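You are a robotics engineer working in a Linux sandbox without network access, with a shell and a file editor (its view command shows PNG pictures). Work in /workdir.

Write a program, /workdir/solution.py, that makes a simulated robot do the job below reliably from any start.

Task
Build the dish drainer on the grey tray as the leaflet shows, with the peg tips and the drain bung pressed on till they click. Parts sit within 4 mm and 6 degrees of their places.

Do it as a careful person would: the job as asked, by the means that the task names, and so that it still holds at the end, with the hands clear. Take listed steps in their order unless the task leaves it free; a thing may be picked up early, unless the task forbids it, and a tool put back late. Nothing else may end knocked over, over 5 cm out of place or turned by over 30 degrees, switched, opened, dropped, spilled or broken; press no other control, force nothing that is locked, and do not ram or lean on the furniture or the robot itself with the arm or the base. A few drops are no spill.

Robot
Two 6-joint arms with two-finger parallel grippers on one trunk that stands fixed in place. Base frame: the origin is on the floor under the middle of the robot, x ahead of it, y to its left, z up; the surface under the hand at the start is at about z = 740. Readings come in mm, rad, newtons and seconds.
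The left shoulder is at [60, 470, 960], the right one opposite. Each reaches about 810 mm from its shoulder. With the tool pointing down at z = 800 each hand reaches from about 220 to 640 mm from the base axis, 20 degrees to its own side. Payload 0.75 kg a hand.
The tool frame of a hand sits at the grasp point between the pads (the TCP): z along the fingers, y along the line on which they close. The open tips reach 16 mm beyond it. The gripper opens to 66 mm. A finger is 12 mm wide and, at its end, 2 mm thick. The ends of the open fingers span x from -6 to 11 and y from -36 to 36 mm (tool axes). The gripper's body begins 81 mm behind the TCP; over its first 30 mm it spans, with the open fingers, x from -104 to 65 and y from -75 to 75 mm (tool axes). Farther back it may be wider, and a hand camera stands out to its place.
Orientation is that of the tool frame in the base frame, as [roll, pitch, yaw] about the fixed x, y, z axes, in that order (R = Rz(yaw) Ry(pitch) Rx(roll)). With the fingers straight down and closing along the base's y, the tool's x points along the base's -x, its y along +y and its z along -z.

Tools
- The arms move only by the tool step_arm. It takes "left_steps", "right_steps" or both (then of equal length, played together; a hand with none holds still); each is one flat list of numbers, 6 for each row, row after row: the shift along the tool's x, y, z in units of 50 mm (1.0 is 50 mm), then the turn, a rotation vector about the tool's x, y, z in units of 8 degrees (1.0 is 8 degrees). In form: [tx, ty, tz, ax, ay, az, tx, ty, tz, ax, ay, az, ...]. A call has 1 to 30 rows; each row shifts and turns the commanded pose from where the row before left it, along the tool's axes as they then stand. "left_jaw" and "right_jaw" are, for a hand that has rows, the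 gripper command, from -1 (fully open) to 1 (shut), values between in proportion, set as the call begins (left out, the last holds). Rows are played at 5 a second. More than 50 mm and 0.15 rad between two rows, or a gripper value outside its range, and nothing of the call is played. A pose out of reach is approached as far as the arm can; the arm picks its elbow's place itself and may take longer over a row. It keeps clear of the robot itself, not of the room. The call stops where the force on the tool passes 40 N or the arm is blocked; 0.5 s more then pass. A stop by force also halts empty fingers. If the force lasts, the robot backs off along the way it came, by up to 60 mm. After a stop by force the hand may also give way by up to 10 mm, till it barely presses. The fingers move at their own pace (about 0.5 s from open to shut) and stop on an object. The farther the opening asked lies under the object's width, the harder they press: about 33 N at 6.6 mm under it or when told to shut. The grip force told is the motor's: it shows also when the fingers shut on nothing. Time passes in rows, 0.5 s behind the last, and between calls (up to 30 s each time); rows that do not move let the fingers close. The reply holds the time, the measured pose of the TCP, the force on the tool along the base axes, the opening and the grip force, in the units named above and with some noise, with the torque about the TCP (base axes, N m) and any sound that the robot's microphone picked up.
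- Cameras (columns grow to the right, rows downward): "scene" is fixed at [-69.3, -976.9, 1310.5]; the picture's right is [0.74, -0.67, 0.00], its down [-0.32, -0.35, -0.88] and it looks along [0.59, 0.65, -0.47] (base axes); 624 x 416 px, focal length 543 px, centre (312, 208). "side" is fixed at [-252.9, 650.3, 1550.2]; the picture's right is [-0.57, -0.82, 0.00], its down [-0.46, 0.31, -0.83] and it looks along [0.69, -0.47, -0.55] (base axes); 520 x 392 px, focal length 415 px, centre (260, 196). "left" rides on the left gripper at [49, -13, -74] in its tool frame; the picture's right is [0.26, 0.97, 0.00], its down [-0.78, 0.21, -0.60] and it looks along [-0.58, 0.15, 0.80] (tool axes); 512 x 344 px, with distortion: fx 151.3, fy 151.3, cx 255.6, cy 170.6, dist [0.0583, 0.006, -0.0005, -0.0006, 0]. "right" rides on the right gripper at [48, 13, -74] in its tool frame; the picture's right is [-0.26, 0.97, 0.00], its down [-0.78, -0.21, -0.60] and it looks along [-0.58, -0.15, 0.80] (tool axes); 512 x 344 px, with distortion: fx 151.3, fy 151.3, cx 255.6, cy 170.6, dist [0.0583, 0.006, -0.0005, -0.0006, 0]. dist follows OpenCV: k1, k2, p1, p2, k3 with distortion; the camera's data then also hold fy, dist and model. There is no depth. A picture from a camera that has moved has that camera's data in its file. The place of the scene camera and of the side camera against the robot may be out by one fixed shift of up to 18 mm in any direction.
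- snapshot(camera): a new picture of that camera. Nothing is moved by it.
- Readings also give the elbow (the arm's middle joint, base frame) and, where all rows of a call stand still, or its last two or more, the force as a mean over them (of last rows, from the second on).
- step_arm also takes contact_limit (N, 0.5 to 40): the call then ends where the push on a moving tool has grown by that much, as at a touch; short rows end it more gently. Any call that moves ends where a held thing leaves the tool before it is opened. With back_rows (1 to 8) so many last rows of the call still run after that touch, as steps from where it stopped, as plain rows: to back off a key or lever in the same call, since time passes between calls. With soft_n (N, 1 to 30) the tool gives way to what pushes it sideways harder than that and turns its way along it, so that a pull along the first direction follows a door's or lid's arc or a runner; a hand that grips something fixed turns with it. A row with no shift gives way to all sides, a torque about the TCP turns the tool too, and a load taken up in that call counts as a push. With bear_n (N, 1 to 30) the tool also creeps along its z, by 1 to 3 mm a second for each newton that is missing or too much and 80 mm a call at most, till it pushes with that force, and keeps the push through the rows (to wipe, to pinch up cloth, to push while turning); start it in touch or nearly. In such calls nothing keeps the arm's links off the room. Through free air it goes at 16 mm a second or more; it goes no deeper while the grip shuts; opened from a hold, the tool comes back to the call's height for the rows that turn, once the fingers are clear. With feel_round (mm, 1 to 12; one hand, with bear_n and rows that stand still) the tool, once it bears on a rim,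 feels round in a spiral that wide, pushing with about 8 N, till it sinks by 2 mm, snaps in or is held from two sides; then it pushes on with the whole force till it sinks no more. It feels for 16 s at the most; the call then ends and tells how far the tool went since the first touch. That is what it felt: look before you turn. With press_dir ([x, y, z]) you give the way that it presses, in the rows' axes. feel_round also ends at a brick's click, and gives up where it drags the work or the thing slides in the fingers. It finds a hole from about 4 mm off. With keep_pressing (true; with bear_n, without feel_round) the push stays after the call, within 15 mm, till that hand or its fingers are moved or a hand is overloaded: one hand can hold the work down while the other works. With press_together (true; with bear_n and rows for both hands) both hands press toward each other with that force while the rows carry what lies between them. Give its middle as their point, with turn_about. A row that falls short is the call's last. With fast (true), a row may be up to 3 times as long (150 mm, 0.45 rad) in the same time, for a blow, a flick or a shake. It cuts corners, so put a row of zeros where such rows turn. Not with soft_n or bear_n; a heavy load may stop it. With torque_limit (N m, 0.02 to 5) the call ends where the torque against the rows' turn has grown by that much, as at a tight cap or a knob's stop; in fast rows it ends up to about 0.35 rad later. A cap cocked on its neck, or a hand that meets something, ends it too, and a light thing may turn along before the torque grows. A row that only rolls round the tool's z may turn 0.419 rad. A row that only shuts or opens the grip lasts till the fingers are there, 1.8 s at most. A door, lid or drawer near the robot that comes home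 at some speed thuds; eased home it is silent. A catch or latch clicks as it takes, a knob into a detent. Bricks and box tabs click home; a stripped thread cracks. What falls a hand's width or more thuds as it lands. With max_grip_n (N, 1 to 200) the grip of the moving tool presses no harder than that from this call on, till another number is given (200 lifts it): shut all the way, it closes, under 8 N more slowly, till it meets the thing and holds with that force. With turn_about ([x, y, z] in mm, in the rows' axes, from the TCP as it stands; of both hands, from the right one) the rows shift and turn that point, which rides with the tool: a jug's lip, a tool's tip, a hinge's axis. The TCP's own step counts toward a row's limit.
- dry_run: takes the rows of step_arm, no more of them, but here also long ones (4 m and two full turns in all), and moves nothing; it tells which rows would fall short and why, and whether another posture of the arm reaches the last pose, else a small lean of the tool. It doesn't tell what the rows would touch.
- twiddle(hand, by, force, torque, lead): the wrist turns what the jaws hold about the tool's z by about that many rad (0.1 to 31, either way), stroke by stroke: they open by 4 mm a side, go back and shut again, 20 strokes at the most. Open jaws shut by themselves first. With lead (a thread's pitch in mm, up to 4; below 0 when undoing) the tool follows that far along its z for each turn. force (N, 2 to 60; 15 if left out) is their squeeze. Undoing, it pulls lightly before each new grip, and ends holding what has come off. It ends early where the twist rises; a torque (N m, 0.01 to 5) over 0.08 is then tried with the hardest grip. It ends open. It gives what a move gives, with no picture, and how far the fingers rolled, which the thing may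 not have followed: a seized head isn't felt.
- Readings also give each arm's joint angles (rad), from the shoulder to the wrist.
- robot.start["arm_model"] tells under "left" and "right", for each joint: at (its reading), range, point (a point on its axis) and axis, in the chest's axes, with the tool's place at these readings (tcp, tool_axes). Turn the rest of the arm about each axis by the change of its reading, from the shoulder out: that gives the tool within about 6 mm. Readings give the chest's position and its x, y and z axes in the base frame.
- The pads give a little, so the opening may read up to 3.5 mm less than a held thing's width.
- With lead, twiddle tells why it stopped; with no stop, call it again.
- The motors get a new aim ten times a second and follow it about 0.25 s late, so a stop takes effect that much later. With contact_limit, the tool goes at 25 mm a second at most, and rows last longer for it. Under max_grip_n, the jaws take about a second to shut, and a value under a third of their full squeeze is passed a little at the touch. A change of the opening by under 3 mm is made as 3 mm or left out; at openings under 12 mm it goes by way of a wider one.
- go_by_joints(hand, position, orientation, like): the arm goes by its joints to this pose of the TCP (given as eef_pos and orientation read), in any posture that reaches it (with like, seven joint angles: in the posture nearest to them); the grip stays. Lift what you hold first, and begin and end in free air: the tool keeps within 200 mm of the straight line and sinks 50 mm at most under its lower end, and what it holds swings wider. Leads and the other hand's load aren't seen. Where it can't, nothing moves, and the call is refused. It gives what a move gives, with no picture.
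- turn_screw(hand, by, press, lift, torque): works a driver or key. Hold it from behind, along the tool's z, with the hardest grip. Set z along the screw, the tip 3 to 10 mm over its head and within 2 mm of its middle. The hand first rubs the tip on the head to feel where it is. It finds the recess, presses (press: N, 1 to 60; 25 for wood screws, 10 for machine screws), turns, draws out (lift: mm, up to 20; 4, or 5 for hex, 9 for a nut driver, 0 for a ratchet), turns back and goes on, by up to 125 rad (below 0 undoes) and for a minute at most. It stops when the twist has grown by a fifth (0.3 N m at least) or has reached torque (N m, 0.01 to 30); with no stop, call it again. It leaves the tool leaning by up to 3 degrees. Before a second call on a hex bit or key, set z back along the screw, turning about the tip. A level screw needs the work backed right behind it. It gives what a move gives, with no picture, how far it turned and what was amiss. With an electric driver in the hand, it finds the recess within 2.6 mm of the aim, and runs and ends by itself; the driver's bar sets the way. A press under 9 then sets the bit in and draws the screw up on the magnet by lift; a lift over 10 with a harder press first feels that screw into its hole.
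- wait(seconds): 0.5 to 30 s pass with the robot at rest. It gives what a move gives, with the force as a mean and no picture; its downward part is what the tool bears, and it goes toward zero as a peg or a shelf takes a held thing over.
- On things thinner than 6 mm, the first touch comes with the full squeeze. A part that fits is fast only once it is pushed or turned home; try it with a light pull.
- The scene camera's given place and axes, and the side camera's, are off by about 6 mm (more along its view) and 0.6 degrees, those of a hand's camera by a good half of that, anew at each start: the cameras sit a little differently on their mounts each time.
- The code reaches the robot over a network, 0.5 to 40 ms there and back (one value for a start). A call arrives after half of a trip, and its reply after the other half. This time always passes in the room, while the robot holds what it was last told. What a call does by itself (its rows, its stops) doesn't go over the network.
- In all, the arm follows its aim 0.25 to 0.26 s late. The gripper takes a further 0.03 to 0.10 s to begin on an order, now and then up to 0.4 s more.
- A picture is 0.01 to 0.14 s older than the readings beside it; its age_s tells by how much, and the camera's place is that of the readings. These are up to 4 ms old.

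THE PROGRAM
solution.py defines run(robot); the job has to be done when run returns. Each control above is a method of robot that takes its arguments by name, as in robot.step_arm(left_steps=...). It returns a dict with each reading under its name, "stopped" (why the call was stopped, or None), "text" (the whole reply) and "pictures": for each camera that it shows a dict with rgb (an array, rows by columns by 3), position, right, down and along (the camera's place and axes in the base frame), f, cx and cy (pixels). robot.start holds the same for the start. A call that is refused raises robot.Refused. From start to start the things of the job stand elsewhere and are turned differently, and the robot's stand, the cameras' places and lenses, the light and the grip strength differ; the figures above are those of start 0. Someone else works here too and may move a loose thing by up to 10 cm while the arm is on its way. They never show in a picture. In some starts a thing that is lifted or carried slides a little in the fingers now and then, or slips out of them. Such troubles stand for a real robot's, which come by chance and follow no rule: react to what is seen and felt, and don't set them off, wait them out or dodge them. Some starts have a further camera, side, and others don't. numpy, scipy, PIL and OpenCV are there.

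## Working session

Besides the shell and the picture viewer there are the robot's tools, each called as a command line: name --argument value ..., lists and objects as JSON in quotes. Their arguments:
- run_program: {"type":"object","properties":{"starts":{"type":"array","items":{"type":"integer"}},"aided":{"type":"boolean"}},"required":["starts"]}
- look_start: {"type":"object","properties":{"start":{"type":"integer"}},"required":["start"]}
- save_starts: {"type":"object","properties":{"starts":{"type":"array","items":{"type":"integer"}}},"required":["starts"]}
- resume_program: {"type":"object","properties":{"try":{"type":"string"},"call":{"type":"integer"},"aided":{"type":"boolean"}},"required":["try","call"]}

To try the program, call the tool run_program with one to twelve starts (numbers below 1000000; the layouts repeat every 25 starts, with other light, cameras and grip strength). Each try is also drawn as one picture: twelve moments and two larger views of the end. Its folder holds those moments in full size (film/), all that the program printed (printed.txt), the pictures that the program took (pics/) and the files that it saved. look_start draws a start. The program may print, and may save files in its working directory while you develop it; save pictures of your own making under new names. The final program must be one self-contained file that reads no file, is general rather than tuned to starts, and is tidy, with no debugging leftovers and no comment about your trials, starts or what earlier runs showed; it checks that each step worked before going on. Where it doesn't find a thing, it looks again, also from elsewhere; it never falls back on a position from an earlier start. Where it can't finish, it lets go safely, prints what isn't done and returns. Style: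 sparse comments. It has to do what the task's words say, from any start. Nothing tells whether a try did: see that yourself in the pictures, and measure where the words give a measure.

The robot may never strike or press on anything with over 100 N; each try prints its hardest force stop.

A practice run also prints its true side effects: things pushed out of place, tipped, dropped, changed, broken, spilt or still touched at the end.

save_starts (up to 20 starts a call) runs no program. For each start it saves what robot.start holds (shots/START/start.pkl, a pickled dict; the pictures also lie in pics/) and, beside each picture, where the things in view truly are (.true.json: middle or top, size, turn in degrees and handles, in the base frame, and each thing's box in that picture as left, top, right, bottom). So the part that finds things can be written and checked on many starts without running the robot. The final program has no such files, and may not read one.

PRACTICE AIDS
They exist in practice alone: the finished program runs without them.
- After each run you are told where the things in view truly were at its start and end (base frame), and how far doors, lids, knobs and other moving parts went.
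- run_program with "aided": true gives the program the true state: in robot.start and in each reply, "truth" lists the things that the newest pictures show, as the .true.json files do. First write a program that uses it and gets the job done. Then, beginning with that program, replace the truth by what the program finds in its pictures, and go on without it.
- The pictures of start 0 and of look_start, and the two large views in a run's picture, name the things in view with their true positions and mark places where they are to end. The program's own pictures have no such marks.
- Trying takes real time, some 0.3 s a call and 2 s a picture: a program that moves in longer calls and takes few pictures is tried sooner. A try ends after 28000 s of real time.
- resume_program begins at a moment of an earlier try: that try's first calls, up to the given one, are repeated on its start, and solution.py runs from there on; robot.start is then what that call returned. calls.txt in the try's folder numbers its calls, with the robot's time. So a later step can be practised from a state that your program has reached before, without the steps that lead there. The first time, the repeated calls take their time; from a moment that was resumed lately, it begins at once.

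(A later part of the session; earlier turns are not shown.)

```bash
cd /workdir; cat dev/src/c_vision.py dev/src/d_links.py
```

```text
SWELL = 0.3  # pixels by which blur and light can make a thing look stouter or slimmer
USUAL = {'mat': 0.78, 'holder': 0.72, 'tray': 0.66, 'hoop rail': 0.78, 'peg rail': 0.78, 'hoop': 0.54, 'peg': 0.58,
         'tip': 0.72, 'bung': 0.6, 'cup': 0.7, 'strainer': 0.6, 'finger+': 0.8, 'finger-': 0.8}


def outline(marks, eye, up):
    """Where the marks lie as seen from the eye, their outward directions, their tints and if they face it."""
    points, along, radius = marks[:, :3], marks[:, 3:6], marks[:, 12]
    sight = eye[..., None, :] - points
    grazing, across = 0.04 * norm(sight), sight - along * dot(sight, along)[..., None]
    first, second = (dot(sight, marks[:, k:k + 3]) > grazing for k in (6, 9))
    lean, across = np.minimum(radius / np.maximum(norm(across), 1e-6), 1)[..., None], unit(across)
    points = points + radius[:, None] * (across * lean + cross(along, across) * np.sqrt(1 - lean ** 2))
    along = np.where((first | (radius > 0))[..., None], along, -along)
    tint, light = np.where(first & second, marks[:, 14], marks[:, 15]).astype(int), up @ (marks[:, 6:9] - marks[:, 9:12]).T
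    tint = np.where(tint == LIT, BRIGHT * (light > 0.4) + DARK * (light < -0.4), tint)
    return points, along, tint, first | second | ((radius > 0) & (lean[..., 0] < 0.85))


def hidden(eye, points, things):
    """Which points have a solid between them and the eye."""
    far = norm(points - eye)
    rays = (points - eye) / far[:, None]
    result = np.zeros(len(points), bool)
    rods = [np.zeros((0, 8))]
    if not len(points):
        return result
    for thing in things:
        T, grow = thing.T, thing.margin
        for planes in thing.shape.hulls:
            normals = planes[:, :3] @ T[:3, :3].T
            height = normals @ (eye - T[:3, 3]) + planes[:, 3] - grow
            rate = normals @ rays.T + 1e-9
            meets = -height[:, None] / rate
            enter = np.where(rate < 0, meets, 0).max(0)
            result |= (enter < np.where(rate > 0, meets, 1e9).min(0)) & (enter < far - 0.5)
        own = thing.shape.rods
        if len(own):
            rods.append(np.hstack([carry(T, own[:, :3]), carry(T, own[:, 3:6]), own[:, 6:] * (1, 0) + grow]))
    rods = np.vstack(rods)
    length, axis = norm(rods[:, 3:6] - rods[:, :3]), unit(rods[:, 3:6] - rods[:, :3])
    height = dot(eye - rods[:, :3], axis)
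    aside = eye - rods[:, :3] - axis * height[:, None]
    rate, b = rays @ axis.T + 1e-9, rays @ aside.T
    a = 1 - rate * rate + 1e-9
    root = b * b - a * (dot(aside, aside) - rods[:, 6] ** 2)
    i, j = np.nonzero(root > 0)
    a, b, root = a[i, j], b[i, j], np.sqrt(root[i, j])
    ends = np.array([-rods[j, 7] - height[j], length[j] + rods[j, 7] - height[j]]) / rate[i, j]
    enter, leave = np.maximum((-b - root) / a, ends.min(0)), np.minimum((root - b) / a, ends.max(0))
    result[i[(enter < leave) & (leave > 0) & (enter < far[i] - 0.5)]] = True
    return result


def edge_strength(change, tint):
    """From 0 to 1: how much a relative change of colour, going outward, is like the expected edge."""
    size = np.sqrt(np.abs(2 * dot(change, change) - 5 * dot(change, TINTS[BRIGHT]) ** 2))
    agrees = np.clip(0.5 - dot(change, TINTS[tint]) / (0.25 * size + 0.004), 0.1, 1)
    return size ** 2 / (size ** 2 + 0.035 ** 2) * np.where(tint == ANY, np.float32(0.8), agrees)


@functools.lru_cache(4)
def smoothed(view):
    return cv2.GaussianBlur(view.rgb.astype(np.float32), (0, 0), 0.55)


@functools.lru_cache(4)
def slopes(view, blur):
    soft = cv2.GaussianBlur(np.log(smoothed(view) + 40), (0, 0), blur)
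    return [cv2.Sobel(soft, cv2.CV_32F, i, 1 - i, ksize=1, scale=0.2 + 0.25 * blur) for i in (1, 0)]


class View:
    """One picture; its camera is a frame of the map."""

    def __init__(self, picture, camera):
        self.camera, self.rgb = camera, picture['rgb']
        self.focal = np.array([picture['f'], picture.get('fy', picture['f'])])
        self.centre = np.array([picture['cx'], picture['cy']])
        self.lens = np.array(picture.get('dist', np.zeros(5)), float)
        self.size = np.array(self.rgb.shape[1::-1])
        self.fingers, self.blockers = [], []

    def frozen(self, ground=None):
        """The same picture, with the camera and the fingers fixed to the ground where they are now."""
        result = copy.copy(self)
        result.camera = Fixture(ground, self.camera.T) if ground else self.camera
        result.fingers = [placed(finger.kind, finger.T, finger.margin) for finger in self.fingers]
        result.clear = np.zeros(self.rgb.shape[:2], np.uint8)
        result.clear[3:-3, 3:-3] = 1
        for finger in self.fingers:
            for corners in finger.shape.corners:
                points = carry(inv(self.camera.T) @ finger.T, (corners[:, None] + corners).reshape(-1, 3) / 2)
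                outline_pixels = cv2.convexHull(self.project(points[points[:, 2] > 5]).clip(-999, 999).astype(np.int32))
                cv2.fillConvexPoly(result.clear, outline_pixels, 0)
        result.clear = cv2.erode(result.clear, np.ones((7, 7), np.uint8))
        return result

    def project(self, points):
        """Pixels of points given in the camera's frame."""
        depth = np.maximum(points[..., 2], 1e-3)
        x, y = np.clip(points[..., 0] / depth, -4, 4), np.clip(points[..., 1] / depth, -4, 4)
        r = x * x + y * y
        k1, k2, p1, p2, _ = self.lens.tolist()
        gain = 1 + r * (k1 + r * k2) + 2 * p1 * y + 2 * p2 * x
        (fx, fy), (cx, cy) = self.focal.tolist(), self.centre.tolist()
        return np.stack([(x * gain + p2 * r) * fx + cx, (y * gain + p1 * r) * fy + cy], -1)

    def contains(self, pixels):
        inside = (pixels > 2) & (pixels < self.size - 3)
        return inside[..., 0] & inside[..., 1]

    def trace(self, marks, relative):
        """Marks of a thing at poses relative to the camera: points, pixels, outward normals, weights and tints."""
        eye = -dot(np.swapaxes(relative[..., :3, :3], -1, -2), relative[..., None, :3, 3])
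        points, along, tint, facing = outline(marks, eye, self.camera.T[2, :3] @ relative[..., :3, :3])
        seen = carry(relative, points)
        pixels = self.project(seen)
        step = (self.project(carry(relative, points + along * 0.1)) - pixels) * 10
        weight = np.minimum(norm(step) * marks[:, 13] / 3, 1) * (facing & self.contains(pixels) & (seen[..., 2] > 8))
        return seen, pixels, unit(step)[..., ::-1] * [-1, 1], weight, tint

    def nearest_edges(self, pixels, normals, tint, spread):
        """For each mark: how far outward the likeliest edge lies, and its strength."""
        reach = np.ceil(2.5 * spread.max()) + 1
        steps = np.arange(-reach, reach + 0.1, 0.5)
        grid = pixels[:, None] + normals[:, None] * steps[:, None]
        sideways = (normals[:, ::-1] * [-0.9, 0.9])[:, None]
        profile = sum(cv2.remap(smoothed(self), (grid + k * sideways).astype(np.float32), None, cv2.INTER_CUBIC,
                                borderMode=cv2.BORDER_REPLICATE) for k in (-1, 0, 1)) / 3
        change, steps = profile[:, 2:] - profile[:, :-2], steps[1:-1]
        size = norm(change)
        worth = edge_strength(change / (profile[:, 1:-1] + 40), tint[:, None])
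        worth[:, 1:-1] *= (size[:, 1:-1] >= size[:, :-2]) & (size[:, 1:-1] > size[:, 2:])
        best = np.argmax((worth * np.exp(-0.5 * (steps / spread[:, None]) ** 2))[:, 1:-1], axis=1) + 1
        rows = np.arange(len(best))
        a, b, c = (size[rows, best + k] for k in (-1, 0, 1))
        return steps[best] + 0.25 * np.clip((a - c) / np.minimum(a - 2 * b + c, -1e-6), -1, 1), worth[rows, best]

    def response(self, pixels, normals, tint, blur):
        """Edge strength right at the pixels, in the picture blurred so far."""
        gx, gy = (cv2.remap(g, pixels.astype(np.float32), None, cv2.INTER_LINEAR) for g in slopes(self, blur))
        nx, ny = normals[..., :1].astype(np.float32), normals[..., 1:].astype(np.float32)
        across, along = gx * nx + gy * ny, gx * ny - gy * nx
        return edge_strength(across, tint) / (1 + 4 * dot(along, along) / (dot(across, across) + 1e-9))

    def votes(self, kind, T, shifts, blur):
        """The summed edge strength of a thing at pose T, for each shift, and how much of it showed."""
        back, shape = inv(self.camera.T), SHAPES[kind]
        seen, pixels, normals, weight, tint = self.trace(shape.marks[::2], back @ T)
        shown = (weight > 0) & ~hidden(0 * EZ, seen, [placed(kind, back @ T, -0.3)])
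        shown[shown] = self.clear[tuple(pixels[shown].astype(int).T[::-1])]
        if not shown.any():
            return np.zeros(len(shifts)), 0
        centre = carry(T, shape.middle)
        moves = self.project(carry(back, centre + shifts)) - self.project(carry(back, centre))
        return self.response(pixels[shown] + moves[:, None], normals[shown], tint[shown], blur) @ weight[shown], weight[shown].sum()


class Fixture:
    """A pose that goes with a frame and has no errors of its own."""

    def __init__(self, parent, T):
        self.parent, self.local, self.twists = parent, inv(parent.T) @ T, parent.twists

    @property
    def T(self):
        return self.parent.T @ self.local


class Frame:
    """A pose in a parent frame, with six error states in the map: shifts and turns about a pivot."""
    shape, margin = None, -0.3

    def __init__(self, chart, parent, local, sigma):
        self.chart, self.states = chart, chart.allot(6)
        self.attach(parent, local, sigma)

    def attach(self, parent, local, sigma, pivot=None):
        self.parent, self.local = parent, local
        self.pivot = np.zeros(3) if pivot is None else carry(inv(local), np.asarray(pivot, float))
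        self.chart.reset(self.states, sigma)

    @property
    def T(self):
        return self.local if self.parent is None else self.parent.T @ self.local

    def twists(self):
        """The frame's twist in the world for each state of the map."""
        if self.parent is None:
            result, axes = np.zeros((6, len(self.chart.cov))), np.eye(3)
        else:
            result, axes = self.parent.twists(), self.parent.T[:3, :3].T
        result[:3, self.states[:3]] = axes.T
        result[:, self.states[3:]] = screw(axes, carry(self.T, self.pivot))
        return result

    def correct(self, change):
        move = spin(change[3:], carry(self.local, self.pivot))
        move[:3, 3] += change[:3]
        self.local = move @ self.local

    def loosen(self, sigma):
        self.chart.cov[self.states, self.states] += np.square(sigma)


class Thing(Frame):
    def __init__(self, chart, kind, parent, local, sigma):
        super().__init__(chart, parent, local, sigma)
        self.kind, self.shape = kind, SHAPES[kind]
        self.match = self.shown = 0
        self.lost = False
        chart.things.append(self)


class Chart:
    """The map: frames, their joint covariance, and how a picture corrects them."""

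    def __init__(self):
        self.cov, self.owners, self.things = np.zeros((0, 0)), [], []
        self.random = np.random.default_rng(0)

    def allot(self, count):
        first = len(self.cov)
        self.cov = np.pad(self.cov, (0, count))
        return np.arange(first, first + count)

    def reset(self, states, sigma):
        self.cov[states, :] = self.cov[:, states] = 0
        self.cov[states, states] = np.square(sigma)

    def shift(self, change):
        for owner in self.owners + self.things:
            if change[owner.states].any():
                owner.correct(change[owner.states])

    def save(self):
        return self.cov.copy(), [(owner, dict(vars(owner))) for owner in self.owners + self.things]

    def restore(self, saved):
        self.cov = saved[0].copy()
        for owner, values in saved[1]:
            vars(owner).update(values)

    def register(self, view, things, good=0.85, least=0.62, tries=3):
        """Fits things whose common place in the picture is unsure; keeps the best of some tries, if any will do."""
        before = best = self.save()
        for attempt in range(tries + 1):
            self.restore(before)
            self.fit(view, things, self.search(view, things, 700 * attempt) if attempt else None, (4, 3, 2, 1.5, 1.2, 1, 1))
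            if quality(things) > least:
                best, least = self.save(), quality(things) + 0.02
            if least > good:
                break
        self.restore(best)
        return best is not before

    def relative_twists(self, view, thing):
        """How the thing moves in the camera's frame with each state."""
        back = inv(view.camera.T)
        adjoint = np.zeros((6, 6))
        adjoint[:3, :3] = adjoint[3:, 3:] = back[:3, :3]
        adjoint[:3, 3:] = cross(back[:3, 3], back[:3, :3].T).T
        return adjoint @ (thing.twists() - view.camera.twists())

    def visible(self, view, things):
        """For each thing, the marks that should show."""
        camera = view.camera.T
        traces = [view.trace(t.shape.marks, inv(camera) @ t.T) for t in things]
        points = np.vstack([tr[0][tr[3] > 0] for tr in traces])
        owner = np.concatenate([np.full((tr[3] > 0).sum(), t.margin > 0) for t, tr in zip(things, traces)])
        covered = np.zeros(len(points), bool)
        solid = [t for t in self.things if t.margin < 0 and (t in things or not t.lost)]
        covered[~owner] = hidden(camera[:3, 3], carry(camera, points[~owner]), solid + view.fingers + view.blockers)
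        covered[owner] = hidden(camera[:3, 3], carry(camera, points[owner]), solid)
        result, first = {}, 0
        for thing, tr in zip(things, traces):
            marks = thing.shape.marks[tr[3] > 0]
            result[thing], first = marks[~covered[first:first + len(marks)]], first + len(marks)
        return result

    def search(self, view, things, count=1200):
        """Moves the things together to where their edges agree best, as far as their uncertainty allows."""
        camera = inv(view.camera.T)
        traces = [view.trace(m, camera @ t.T) for t, m in self.visible(view, things).items()]
        seen, pixels, normals, weight, tint = (np.concatenate(x) for x in zip(*traces))
        if len(seen) < 12 or weight.sum() < 3:
            return
        pick = self.random.choice(len(seen), min(160, (weight > 0).sum()), replace=False, p=weight / weight.sum())
        twists, middle = self.relative_twists(view, things[0]), seen[pick].mean(0)
        twists[:3] += cross(twists[3:].T, middle).T
        cov = twists @ self.cov @ twists.T + np.diag([1e-4] * 3 + [1e-9] * 3)
        root = np.linalg.cholesky(cov)

        def place(draws):
            moves = draws @ root.T
            return view.project(carry(np.float32(pose(moves[:, :3] + middle, moves[:, 3:])), np.float32(seen[pick] - middle)))

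        draws = self.random.normal(size=(count, 6))
        spread = np.median(norm(place(draws[:30]) - pixels[pick]))
        for blur in (5, 3.5, 2.4, 1.6, 1.1, 0.8, 0.8):
            if blur > max(0.6 * spread, 1.1):
                continue
            at = place(draws)
            score = np.where(view.contains(at), view.response(at, normals[pick], tint[pick], blur), 0.25).mean(1)
            best = draws[np.argsort(0.004 * dot(draws, draws) - score)[:count // 40]]
            parents = best[self.random.integers(len(best), size=(2, count // 2))]
            draws = parents[0] + self.random.normal(size=(count // 2, 1)) * 0.25 * (parents[1] - parents[0])
            draws += self.random.normal(size=draws.shape) * self.random.uniform(0.2, 1.5, (len(draws), 1)) * min(blur / spread, 0.6)
            draws[:len(best)] = best
        moved = self.cov @ twists.T @ np.linalg.solve(cov, root @ best[0])
        self.shift(moved)
        return moved

    def fit(self, view, things=None, moved=None, spreads=(2.5, 2, 1.5, 1.2, 1, 1), keep=True):
        """Corrects the map by the picture's edges. Each thing is told how much of it showed and matched."""
        things = self.things if things is None else things
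        moved = np.zeros(len(self.cov)) if moved is None else moved
        for turn, spread in enumerate(spreads):
            if turn in (0, len(spreads) - 2):
                for thing in things:
                    thing.match = thing.shown = 0
                shown = {t: m for t, m in self.visible(view, things).items() if len(m) > 5}
                if not shown:
                    return
                twists = np.array([self.relative_twists(view, t) for t in shown])
                active = np.flatnonzero(twists.any(axis=(0, 1)))
                twists, size, cov = twists[..., active], len(active), self.cov[:, active]
            camera = inv(view.camera.T)
            traces = [view.trace(m, camera @ t.T) for t, m in shown.items()]
            seen, pixels, normals, weight, tint = (np.concatenate(x) for x in zip(*traces))
            gap, strength = view.nearest_edges(pixels, normals, tint, np.full(len(pixels), spread))
            push = np.stack([dot(view.project(seen + e * 0.05) - pixels, normals) / 0.05 for e in np.eye(3)], 1)
            rows = np.hstack([push, cross(seen, push)])
            ends = np.cumsum([0] + [len(m) for m in shown.values()])
            change = np.zeros(len(moved))
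            for _ in range(2):
                info, pull = np.zeros((size, size)), np.zeros(size)
                for thing, A, a, b in zip(shown, twists, ends, ends[1:]):
                    J, w = rows[a:b], weight[a:b]
                    miss = gap[a:b] - J @ (A @ change[active])
                    thing.shown, ways = w.sum(), w[:, None] * shown[thing][:, 3:6] ** 2
                    ways *= (ways.sum(0) + 3) ** -0.5
                    thing.match = (strength[a:b] * np.exp(-(miss / 0.9) ** 2)) @ ways.sum(1) / max(ways.sum(), 1e-6)
                    w = w * strength[a:b] / (1 + (miss / (0.7 * spread)) ** 2) ** 2 / 0.8 ** 2
                    weighted = (J - w @ J / (w.sum() + SWELL ** -2)).T * w
                    own = weighted @ J
                    slack = np.hstack([np.eye(6, 3) * 0.15, screw(np.eye(3), seen[a:b].mean(0)) * 0.001])
                    damp = inv(np.eye(6) + own @ slack @ slack.T)
                    info += A.T @ (damp @ own) @ A
                    pull += A.T @ (damp @ weighted @ gap[a:b])
                shrink = np.eye(size) + info @ cov[active]
                change = cov @ np.linalg.solve(shrink, pull + info @ moved[active]) - moved
            self.shift(change)
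            moved = moved + change
        if keep:
            drop = cov @ np.linalg.solve(shrink, info) @ cov.T
            self.cov = self.cov - (drop + drop.T) / 2


def moved_marks(marks, T):
    result = marks.copy()
    result[:, :3] = carry(T, marks[:, :3])
    result[:, 3:12] = (marks[:, 3:12].reshape(-1, 3, 3) @ T[:3, :3].T).reshape(-1, 9)
    return result


def quality(things):
    """How well the things matched, where 1 is usual."""
    return sum(t.match * t.shown / USUAL[t.kind] for t in things) / (sum(t.shown for t in things) + 3)
JOINTS = [0, 1, 3, 4, 5, 6]


def about(axis, angle):
    """Stacked turns about the y axis (1) or the z axis (2)."""
    T = np.zeros(np.shape(angle) + (4, 4)) + np.eye(4)
    i, j = (axis + 1) % 3, (axis + 2) % 3
    T[..., i, i] = T[..., j, j] = np.cos(angle)
    T[..., j, i] = np.sin(angle)
    T[..., i, j] = -T[..., j, i]
    return T


def read_pose(reply, hand):
    return pose(reply[hand + '_eef_pos'], Rotation.from_euler('xyz', reply[hand + '_orientation']).as_rotvec())


class Links:
    """An arm's geometry. Its joints turn about z, y, y, z, y and z."""

    def __init__(self, start, hand):
        model = start['arm_model'][hand]
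        at, axes, limits, points = (np.array(model[key])[JOINTS] for key in ('at', 'axis', 'range', 'point'))
        shoulder, elbow, wrist = points[[1, 2, 4]]
        self.signs = np.sign([axes[0, 2], 1, 1, axes[3] @ (wrist - elbow), 1, axes[5] @ (model['tcp'] - wrist)])
        self.low, self.high = np.sort(limits * self.signs[:, None]).T
        self.shoulder = shoulder + np.round(start['chest position'], -1)
        self.upper = (elbow - shoulder) @ (about(2, at[0] * self.signs[0]) @ about(1, at[1]))[:3, :3] * [1, 0, 1]
        self.fore, self.palm = norm(wrist - elbow), norm(model['tcp'] - wrist)
        self.steps = pose([self.shoulder, 0 * EZ, self.upper, EZ * self.fore, 0 * EZ, 0 * EZ])

    def chain(self, q):
        """The frames of the six joints and of the tool."""
        frames = [np.eye(4)]
        for i, axis in enumerate((2, 1, 1, 2, 1, 2)):
            frames.append(frames[-1] @ self.steps[i] @ about(axis, q[..., i]))
        return np.stack(frames[1:] + [frames[-1] @ pose(EZ * self.palm)], -3)

    def tool(self, q):
        return self.chain(q)[..., 6, :, :]

    def twists(self, q):
        frames = self.chain(q)
        return screw(frames[range(6), :3, (2, 1, 1, 2, 1, 2)], frames[:6, :3, 3])

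    def jacobian(self, q):
        """Speed of the TCP and spin of the tool for each joint."""
        result = self.twists(q)
        result[:3] += np.cross(result[3:].T, self.tool(q)[:3, 3]).T
        return result

    def solve(self, T):
        """Joint angles for tool poses, with the elbow up; the elbow is straight where the arm falls short."""
        way = T[..., :3, 3] - T[..., :3, 2] * self.palm - self.shoulder
        length, kink = norm(self.upper), np.arctan2(self.upper[0], self.upper[2])
        bend = np.arccos(np.clip((dot(way, way) - length ** 2 - self.fore ** 2) / (2 * length * self.fore), -1, 1))
        waist = np.arctan2(way[..., 1], way[..., 0])
        lift = np.arctan2(norm(way[..., :2]), way[..., 2]) - kink
        lift = lift - np.arctan2(self.fore * np.sin(bend), length + self.fore * np.cos(bend))
        R = about(1, -lift - bend - kink) @ about(2, -waist) @ T
        return np.stack([waist, lift, bend + kink, np.arctan2(R[..., 1, 2], R[..., 0, 2]),
                         np.arccos(np.clip(R[..., 2, 2], -1, 1)), np.arctan2(R[..., 2, 1], -R[..., 2, 0])], -1)

    def refine(self, q, T):
        """Coarse joint readings, refined by the finer reading of the pose."""
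        weight = np.array([10] * 3 + [1500] * 3)
        rows = np.vstack([self.jacobian(q) * weight[:, None], np.eye(6) * 400])
        return q + np.linalg.lstsq(rows, np.r_[np.r_[offset(self.tool(q), T)] * weight, np.zeros(6)], rcond=None)[0]

    def angles(self, reply, hand):
        return self.refine(np.array(reply[hand + '_joint angles'])[JOINTS] * self.signs, read_pose(reply, hand))

    def weight_torques(self, q):
        """Roughly what the links' weight does at each joint, in N m."""
        frames = self.chain(q)
        points, axes = frames[:, :3, 3], frames[range(6), :3, (2, 1, 1, 2, 1, 2)]
        middles = np.array([points[1] + points[2], points[2] + points[4], 1.2 * points[4] + 0.8 * points[6]]) / 2
        borne = (np.arange(6)[:, None] < [2, 4, 6]) * [0.8, 1.0, 1.0] * 9.81e-3
        return (borne * np.cross(middles - points[:6, None], axes[:, None])[..., 2]).sum(1)
```

```bash
cd /workdir; cat dev/src/e_find.py dev/src/f_arm.py dev/src/g_solid.py
```

```text
def lying(kind, turn):
    """The pose in which a thing, turned so, touches a surface at height 0."""
    T = pose(turn=turn)
    marks, probes = moved_marks(SHAPES[kind].marks, T), SHAPES[kind].probes
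    lowest = min(marks[:, 2].min(), (carry(T, probes[:, :3])[:, 2] - probes[:, 3]).min())
    middle = (marks[:, :3].min(0) + marks[:, :3].max(0)) / 2
    return pose((-middle[0], -middle[1], -lowest)) @ T


RESTS = {kind: [(lying(kind, EX * tilt * DEG), span) for tilt, span in ways] for kind, ways in {
    'tray': [(0, FULL)], 'hoop rail': [(0, np.pi), (90, np.pi)], 'peg rail': [(0, np.pi), (90, np.pi)],
    'hoop': [(90, FULL)], 'peg': [(90, np.pi)], 'tip': [(0, 0), (180, 0), (90, FULL)], 'bung': [(0, 0), (180, 0), (90, FULL)],
    'cup': [(0, 0), (90, FULL)], 'strainer': [(0, 0), (100.5, FULL)]}.items()}
RESTS.update(bench=[(pose(), 30 * DEG)], holder=[(lying('holder', 0 * EX), 90 * DEG)])
SNAPPING = ('tip', 'bung')
ROUND = SNAPPING + ('cup', 'strainer')
LEANS = {kind: [(pose(turn=EZ * yaw) @ lying(kind, EX * tilt * DEG), 0.04 * (tilt > 0) + 0.2 * (tilt > 120 and kind not in SNAPPING))
                for tilt in range(0, 181, 15) for yaw in np.linspace(0, FULL, int(23 * np.sin(tilt * DEG)) + 1, endpoint=False)]
         for kind in ROUND}
UNSEEN = 30
CHROMA = (np.eye(3) - 1 / 3) * np.sqrt(2) + 1 / (3 * np.sqrt(3))


def from_above(kind, rest, count):
    """Some of the edges that a thing at rest shows from above: points, outward bearings and tints."""
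    marks, eye = SHAPES[kind].marks, np.array([1.0, 2, 1e4])
    points, along, tint, facing = outline(moved_marks(marks, rest), eye, EZ)
    shown = facing & (np.abs(along[:, 2]) < 0.5) & ~hidden(eye, points, [placed(kind, rest, -0.3)])
    ways = (shown * np.sqrt(marks[:, 13]))[:, None] * along[:, :2] ** 2
    share = np.cumsum(ways @ ways.sum(0) ** -0.5)
    pick = np.searchsorted(share, (np.arange(count) + 0.5) / count * share[-1])
    return points[pick], np.arctan2(-along[pick, 0], along[pick, 1]), np.where('rail' in kind, BRIGHT, tint[pick])


class Mosaic:
    """The edges of some frozen views, laid on level planes, in which things are sought."""

    def __init__(self, views, low, high, cell=2.5):
        self.views, self.cell, self.layers, self.guesses = views, cell, {}, {}
        self.grid = np.moveaxis(np.mgrid[low[0]:high[0]:cell, low[1]:high[1]:cell], 0, -1).astype(np.float32)

    def layer(self, z):
        """At each cell: the edges' mean doubled direction, their mean change of colour, and if it was seen."""
        if z not in self.layers:
            points = np.dstack([self.grid, np.full(self.grid.shape[:2], z, np.float32)])
            total, weights = np.zeros(points.shape[:2] + (14,), np.float32), np.zeros(points.shape[:2], np.float32)
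            for view in self.views:
                seen = carry(inv(view.camera.T).astype(np.float32), points)
                pixels = view.project(seen).astype(np.float32)
                weight = cv2.remap(view.clear, pixels, None, cv2.INTER_NEAREST) * (seen[..., 2] > 20)
                if not weight.any():
                    continue
                weight = weight / (dot(seen, seen) / (view.focal[0] * (view.camera.T[2, 3] - z)) + 1) ** 3
                flat = cv2.remap(np.log(smoothed(view) + 40) @ CHROMA.astype(np.float32), pixels, None, cv2.INTER_LINEAR)
                flat = cv2.GaussianBlur(flat, (0, 0), 0.6)
                gx, gy = (cv2.Sobel(flat, cv2.CV_32F, i, 1 - i, scale=1 / 8) for i in (0, 1))
                xx, yy = dot(gx, gx)[..., None], dot(gy, gy)[..., None]
                faint, bold = (1 / np.sqrt(xx + yy + floor ** 2) for floor in (0.03, 0.2))
                total += np.dstack([(xx - yy) * faint ** 2, 2 * dot(gx, gy)[..., None] * faint ** 2,
                                    gx * faint, gy * faint, gx * bold, gy * bold]) * weight[..., None]
                weights += weight
            self.layers[z] = np.moveaxis(total * 127 / (weights[..., None] + 1e-9), -1, 0).round().astype(np.int8, order='C'), weights > 0
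        return self.layers[z]

    def response(self, z, bearing, tint):
        """From 0 to 255 at each cell: how much it is like an edge with that outward bearing and tint."""
        fields, seen = self.layer(z)

        def mixed(first, weights):
            return sum(field * np.float32(weight / 127) for field, weight in zip(fields[first:], weights))

        strength = np.maximum(mixed(0, [np.cos(2 * bearing), np.sin(2 * bearing)]), 0)
        agrees = mixed(8 if tint == RED else 2, -np.outer([np.cos(bearing), np.sin(bearing)], unit(TINTS[tint] @ CHROMA)).ravel())
        strength = agrees if tint == RED else strength * (0.8 if tint == ANY else np.clip(0.55 + 1.5 * agrees, 0.1, 1))
        return np.where(seen, np.uint8(strength.clip(0, 1) * 255), np.uint8(UNSEEN))

    def seek(self, kind, rest, span, floor, count, allowed=1):
        """The likeliest poses of a thing that lies so on a surface at that height, with their scores."""
        points, bearings, tints = from_above(kind, rest, 120 if kind in ('tray', 'bench') else 56)
        radius = norm(points[:, :2]).max()
        pad, (rows, columns) = int(radius / self.cell) + 2, self.grid.shape[:2]
        heights = np.round((points[:, 2] + floor) / 4) * 4
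        best, best_yaw, maps = np.zeros((rows, columns), np.float32), np.zeros((rows, columns), np.float32), {}
        for yaw in np.linspace(-span / 2, span / 2, int(span * radius / self.cell / 1.3) + 1, endpoint=False):
            cells = np.round(carry(pose(turn=EZ * yaw), points)[:, :2] / self.cell).astype(int) + pad
            total = np.zeros((rows, columns), np.uint16)
            for (i, j), z, sector, tint in zip(cells, heights, np.round((bearings + yaw) / FULL * 24) % 24, tints):
                if (z, sector, tint) not in maps:
                    maps[z, sector, tint] = np.pad(self.response(z, sector * FULL / 24, tint), pad, constant_values=UNSEEN)
                total += maps[z, sector, tint][i:i + rows, j:j + columns]
            best_yaw[total > best] = yaw
            np.maximum(best, total, out=best)
        best *= allowed / np.float32(255 * len(points))
        found = []
        for _ in range(count):
            i, j = np.unravel_index(best.argmax(), best.shape)
            found.append((best[i, j], pose((*self.grid[i, j], floor), EZ * best_yaw[i, j]) @ rest))
            near = (self.grid - self.grid[i, j]) @ about(2, best_yaw[i, j])[:2, :2]
            best[(np.abs(near) < np.maximum(np.abs(points[:, :2]).max(0) * 0.6, 12)).all(-1)] = 0
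        return found
OFFSETS = np.array([15, 10, 10, 45, 25, 50]) * 1e-3
WANDER = 1.2e-3
SAG = np.array([0, 2.72, 1.45, 12, 10, 0]) * 1e-3
FRICTION, LOAD_FRICTION = np.array([2.7, 6.8, 8.8, 3.4, 5, 2.8]) * 1e-3, np.array([0, 1.58, 0, 0, 0, 0]) * 1e-3
GIVE = np.array([6, 4, 4.4, 40, 25, 60]) * 1e-3
OPEN = 66.0


def camera_pose(picture):
    return from_axes(picture['position'], picture['right'], picture['down'], picture['along'])


def eased(length, step):
    """Shares of a way for rows that start and end gently."""
    count = int(length / step) + 1 + (length > 0.5 * step) + (length > 2 * step)
    speed = np.minimum(np.minimum(np.arange(count), np.arange(count)[::-1]) + 1, 3)
    return np.cumsum(speed) / speed.sum()


class Arm:
    """An arm as a frame of the map, which holds what has to be added to the joint readings."""

    def __init__(self, world, hand):
        start = world.robot.start
        self.world, self.hand, self.links = world, hand, Links(start, hand)
        self.states, self.errors = world.allot(12), np.zeros(12)
        world.reset(self.states, np.r_[OFFSETS, [WANDER] * 6])
        self.aim = self.reading = self.links.angles(start, hand)
        self.held, self.grip, self.turning, self.trim = None, None, np.zeros(6), np.zeros(6)
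        self.mount = inv(read_pose(start, hand)) @ camera_pose(world.picture(hand))
        self.camera = Frame(world, self, self.mount, [3.5] * 3 + [0.008] * 3)
        self.fingers = [Thing(world, kind, self, pose(), [0.1, 0.2, 0.1] + [0.001] * 3) for kind in ('finger+', 'finger-')]
        self.fingers[0].margin = self.fingers[1].margin = 1.5
        self.width = 0
        world.owners += [self, self.camera]
        self.read(start)

    @property
    def bias(self):
        return self.errors[:6] + self.errors[6:]

    def correct(self, change):
        self.errors = self.errors + change
        self.q = self.reading + self.bias
        self.T = self.links.tool(self.q)
        self.joint_twists = None

    def twists(self):
        if self.joint_twists is None:
            self.joint_twists = np.tile(self.links.twists(self.q), 2)
        result = np.zeros((6, len(self.world.cov)))
        result[:, self.states] = self.joint_twists
        return result

    def turn_to(self, reading):
        """Takes new joint readings; the part of the errors that goes with the posture fades."""
        kept, cov, states = np.exp(-norm(reading - self.reading) / 0.6), self.world.cov, self.states[6:]
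        cov[states, :] *= kept
        cov[:, states] *= kept
        cov[states, states] += WANDER ** 2 * (1 - kept ** 2)
        self.reading = reading
        self.correct(np.r_[np.zeros(6), self.errors[6:] * (kept - 1)])

    def read(self, reply):
        self.turn_to(self.links.angles(reply, self.hand))
        for finger, side in zip(self.fingers, (1, -1)):
            finger.local = pose(EY * side * (reply[self.hand + '_width'] - self.width) / 2) @ finger.local
        self.width = reply[self.hand + '_width']
        self.force = np.array(reply.get(self.hand + '_mean force', reply[self.hand + '_ft_force']))

    def snapshot(self):
        picture = self.world.picture(self.hand)
        self.turn_to(self.links.refine(self.reading, camera_pose(picture) @ inv(self.mount)))
        view = View(picture, self.camera)
        view.reading, view.fingers, view.blockers = self.reading, self.fingers, self.world.other(self).parts(4)
        return view

    def parts(self, margin=0):
        return hand_parts(self.width, self.T, margin) + [placed('forearm', self.links.chain(self.q)[2], margin)]

    def aim_for(self, q, turning):
        """The joint command that brings the arm to q against its sag and its friction."""
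        load = self.links.weight_torques(q)
        return q - self.bias - SAG * load + (FRICTION + LOAD_FRICTION * np.abs(load)) * np.tanh(turning / 7e-4)

    def push_for(self, force, at):
        """What to add to the joint command for the arm to press with that force at that point."""
        return GIVE * (self.links.twists(self.q).T @ np.r_[force, np.cross(at, force)]) * 1e-3

    def jump(self, aim):
        """Sets the joint command outright, for short moves that have to be exact."""
        T = self.links.tool(aim)
        try:
            reply = self.world.call('go_by_joints', hand=self.hand, position=T[:3, 3].tolist(),
                                    orientation=Rotation.from_matrix(T[:3, :3]).as_euler('xyz').tolist(),
                                    like=np.insert(aim * self.links.signs, 2, 0).tolist())
        except self.world.robot.Refused:
            return self.play(np.linspace(self.aim, aim, 4)[[1, 2, 3, 3]])
        self.aim = aim
        return reply

    def anchor(self):
        """Makes the command known again, and lets the arm rest where it is."""
        self.jump(self.aim_for(self.q, np.zeros(6)))

    def settle(self, T, back):
        """Comes to a pose from a little way back, so that every joint ends turning one known way, and learns the miss."""
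        q = self.links.solve(T)
        ahead = q - self.links.solve(pose(back) @ T)
        self.turning = np.where(ahead < 0, -1.0, 1.0)
        self.jump(self.aim_for(q - self.turning * np.maximum(np.abs(ahead), 0.003), -self.turning))
        self.advance(T)
        self.trim = np.clip(self.trim + q - self.q, -0.015, 0.015)

    def advance(self, T, extra=0):
        """Goes on the way it settled."""
        return self.jump(self.aim_for(self.links.solve(T), self.turning) + self.trim + extra)

    def bear_along(self, poses, forces, at):
        """Goes on from a touch through the poses, pressing at a point with a force for each."""
        aims, path = [], self.links.solve(np.array(poses))
        for last, q, force in zip(path, path[1:], forces):
            self.turning = np.where(np.abs(q - last) > 1e-3, np.sign(q - last), self.turning)
            aims.append(self.aim_for(q, self.turning) + self.trim + self.push_for(force, at))
        return self.play(np.array(aims))

    def play(self, aims, opening=None, **options):
        """Sends joint commands as rows; a stop ends it."""
        if opening is not None:
            options[self.hand + '_jaw'] = float(np.clip(1 - 2 * opening / OPEN, -1, 1))
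        aims = np.vstack([np.linspace(a, b, int(self.span(a, b) / 42) + 2)[1:] for a, b in zip([self.aim, *aims], aims)])
        for first in range(0, len(aims), 30):
            poses = self.links.tool(np.vstack([self.aim, aims[first:first + 30]]))
            steps = inv(poses[:-1]) @ poses[1:]
            rows = np.hstack([steps[:, :3, 3] / 50, rotvec(steps) / (8 * DEG)]).round(6)
            reply = self.world.call('step_arm', **{self.hand + '_steps': rows.ravel().tolist()}, **options)
            self.aim = aims[first:first + 30][-1]
            if reply['stopped']:
                break
        return reply

    def follow(self, path, opening=None, rest=1, **options):
        """Goes through true joint angles, one row each."""
        aims, last, turning, self.trim = [], self.q, np.zeros(6), np.zeros(6)
        for q in path:
            turning = q - last if (q != last).any() else turning
            aims.append(self.aim_for(q, turning))
            last = q
        return self.play(np.array(aims + aims[-1:] * rest), opening, **options)

    def nearest(self, T):
        """Joint angles for the pose, or for one near it that is within easy reach."""
        way = T[:3, 3] - T[:3, 2] * self.links.palm - self.links.shoulder
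        q = self.links.solve(pose(-unit(way) * max(norm(way) - 585, 0)) @ T)
        q[4] = max(q[4], 0.3)
        return q

    def span(self, start, end):
        """How far the tool goes between two postures; a turn counts as its arc at 300 mm."""
        poses = self.links.tool(np.linspace(start, end, 13))
        steps = inv(poses[:-1]) @ poses[1:]
        return 12 * max(norm(steps[:, :3, 3]).max(), 300 * norm(rotvec(steps)).max())

    def swing(self, start, end, step=34):
        """Joint angles on the straight way between two postures."""
        return list(start + (end - start) * eased(max(self.span(start, end), 150 * np.abs(end - start).max()), step)[:, None])

    def line(self, start, end, step=20):
        """Joint angles on the straight way between two tool poses."""
        shift, turn = offset(start, end)
        shares = eased(max(norm(shift), 300 * norm(turn)), step)
        return list(self.links.solve(np.array([blend(start, end, share) for share in shares])))
class Solid:
    """Some placed shapes as one body, for telling how far it is from others."""

    def __init__(self, things):
        rods, planes, probes = [np.zeros((0, 7))], [], [np.zeros((0, 4))]
        for thing in things:
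            T, shape = thing.T, thing.shape
            rods.append(np.c_[carry(T, shape.rods[:, :3]), carry(T, shape.rods[:, 3:6]), shape.rods[:, 6]])
            planes += [hull @ inv(T) for hull in shape.hulls]
            probes.append(np.c_[carry(T, shape.probes[:, :3]), shape.probes[:, 3]])
        rods, self.probes = np.vstack(rods), np.vstack(probes).astype(np.float32)
        self.centres, self.radii = ((rods[:, :3] + rods[:, 3:6]) / 2).astype(np.float32), rods[:, 6].astype(np.float32)
        self.halves, self.axes = norm(rods[:, :3] - self.centres).astype(np.float32), unit(rods[:, :3] - self.centres).astype(np.float32)
        self.planes = np.vstack(planes + [[0, 0, 0, 999]]).astype(np.float32)
        self.firsts = np.cumsum([0] + [len(hull) for hull in planes])

    def distance(self, points):
        points = points.astype(np.float32)
        result = np.maximum.reduceat(self.planes[:, :3] @ points.T + self.planes[:, 3:], self.firsts).min(0)
        if len(self.radii):
            along = points @ self.axes.T - dot(self.centres, self.axes)
            square = dot(points, points)[:, None] - 2 * points @ self.centres.T + dot(self.centres, self.centres) - along ** 2
            result = np.minimum(result, np.maximum(np.sqrt(np.abs(square)) - self.radii, np.abs(along) - self.halves).min(1))
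        return result

    def gap(self, other, T):
        """The distance to another solid that is carried by T."""
        theirs, ours = carry(T, other.probes[:, :3]), self.probes
        ours = ours[((ours[:, :3] > theirs.min(0) - 30) & (ours[:, :3] < theirs.max(0) + 30)).all(1)]
        return min((self.distance(theirs) - other.probes[:, 3]).min(),
                   (other.distance(carry(inv(T), ours[:, :3])) - ours[:, 3]).min(initial=99))
```

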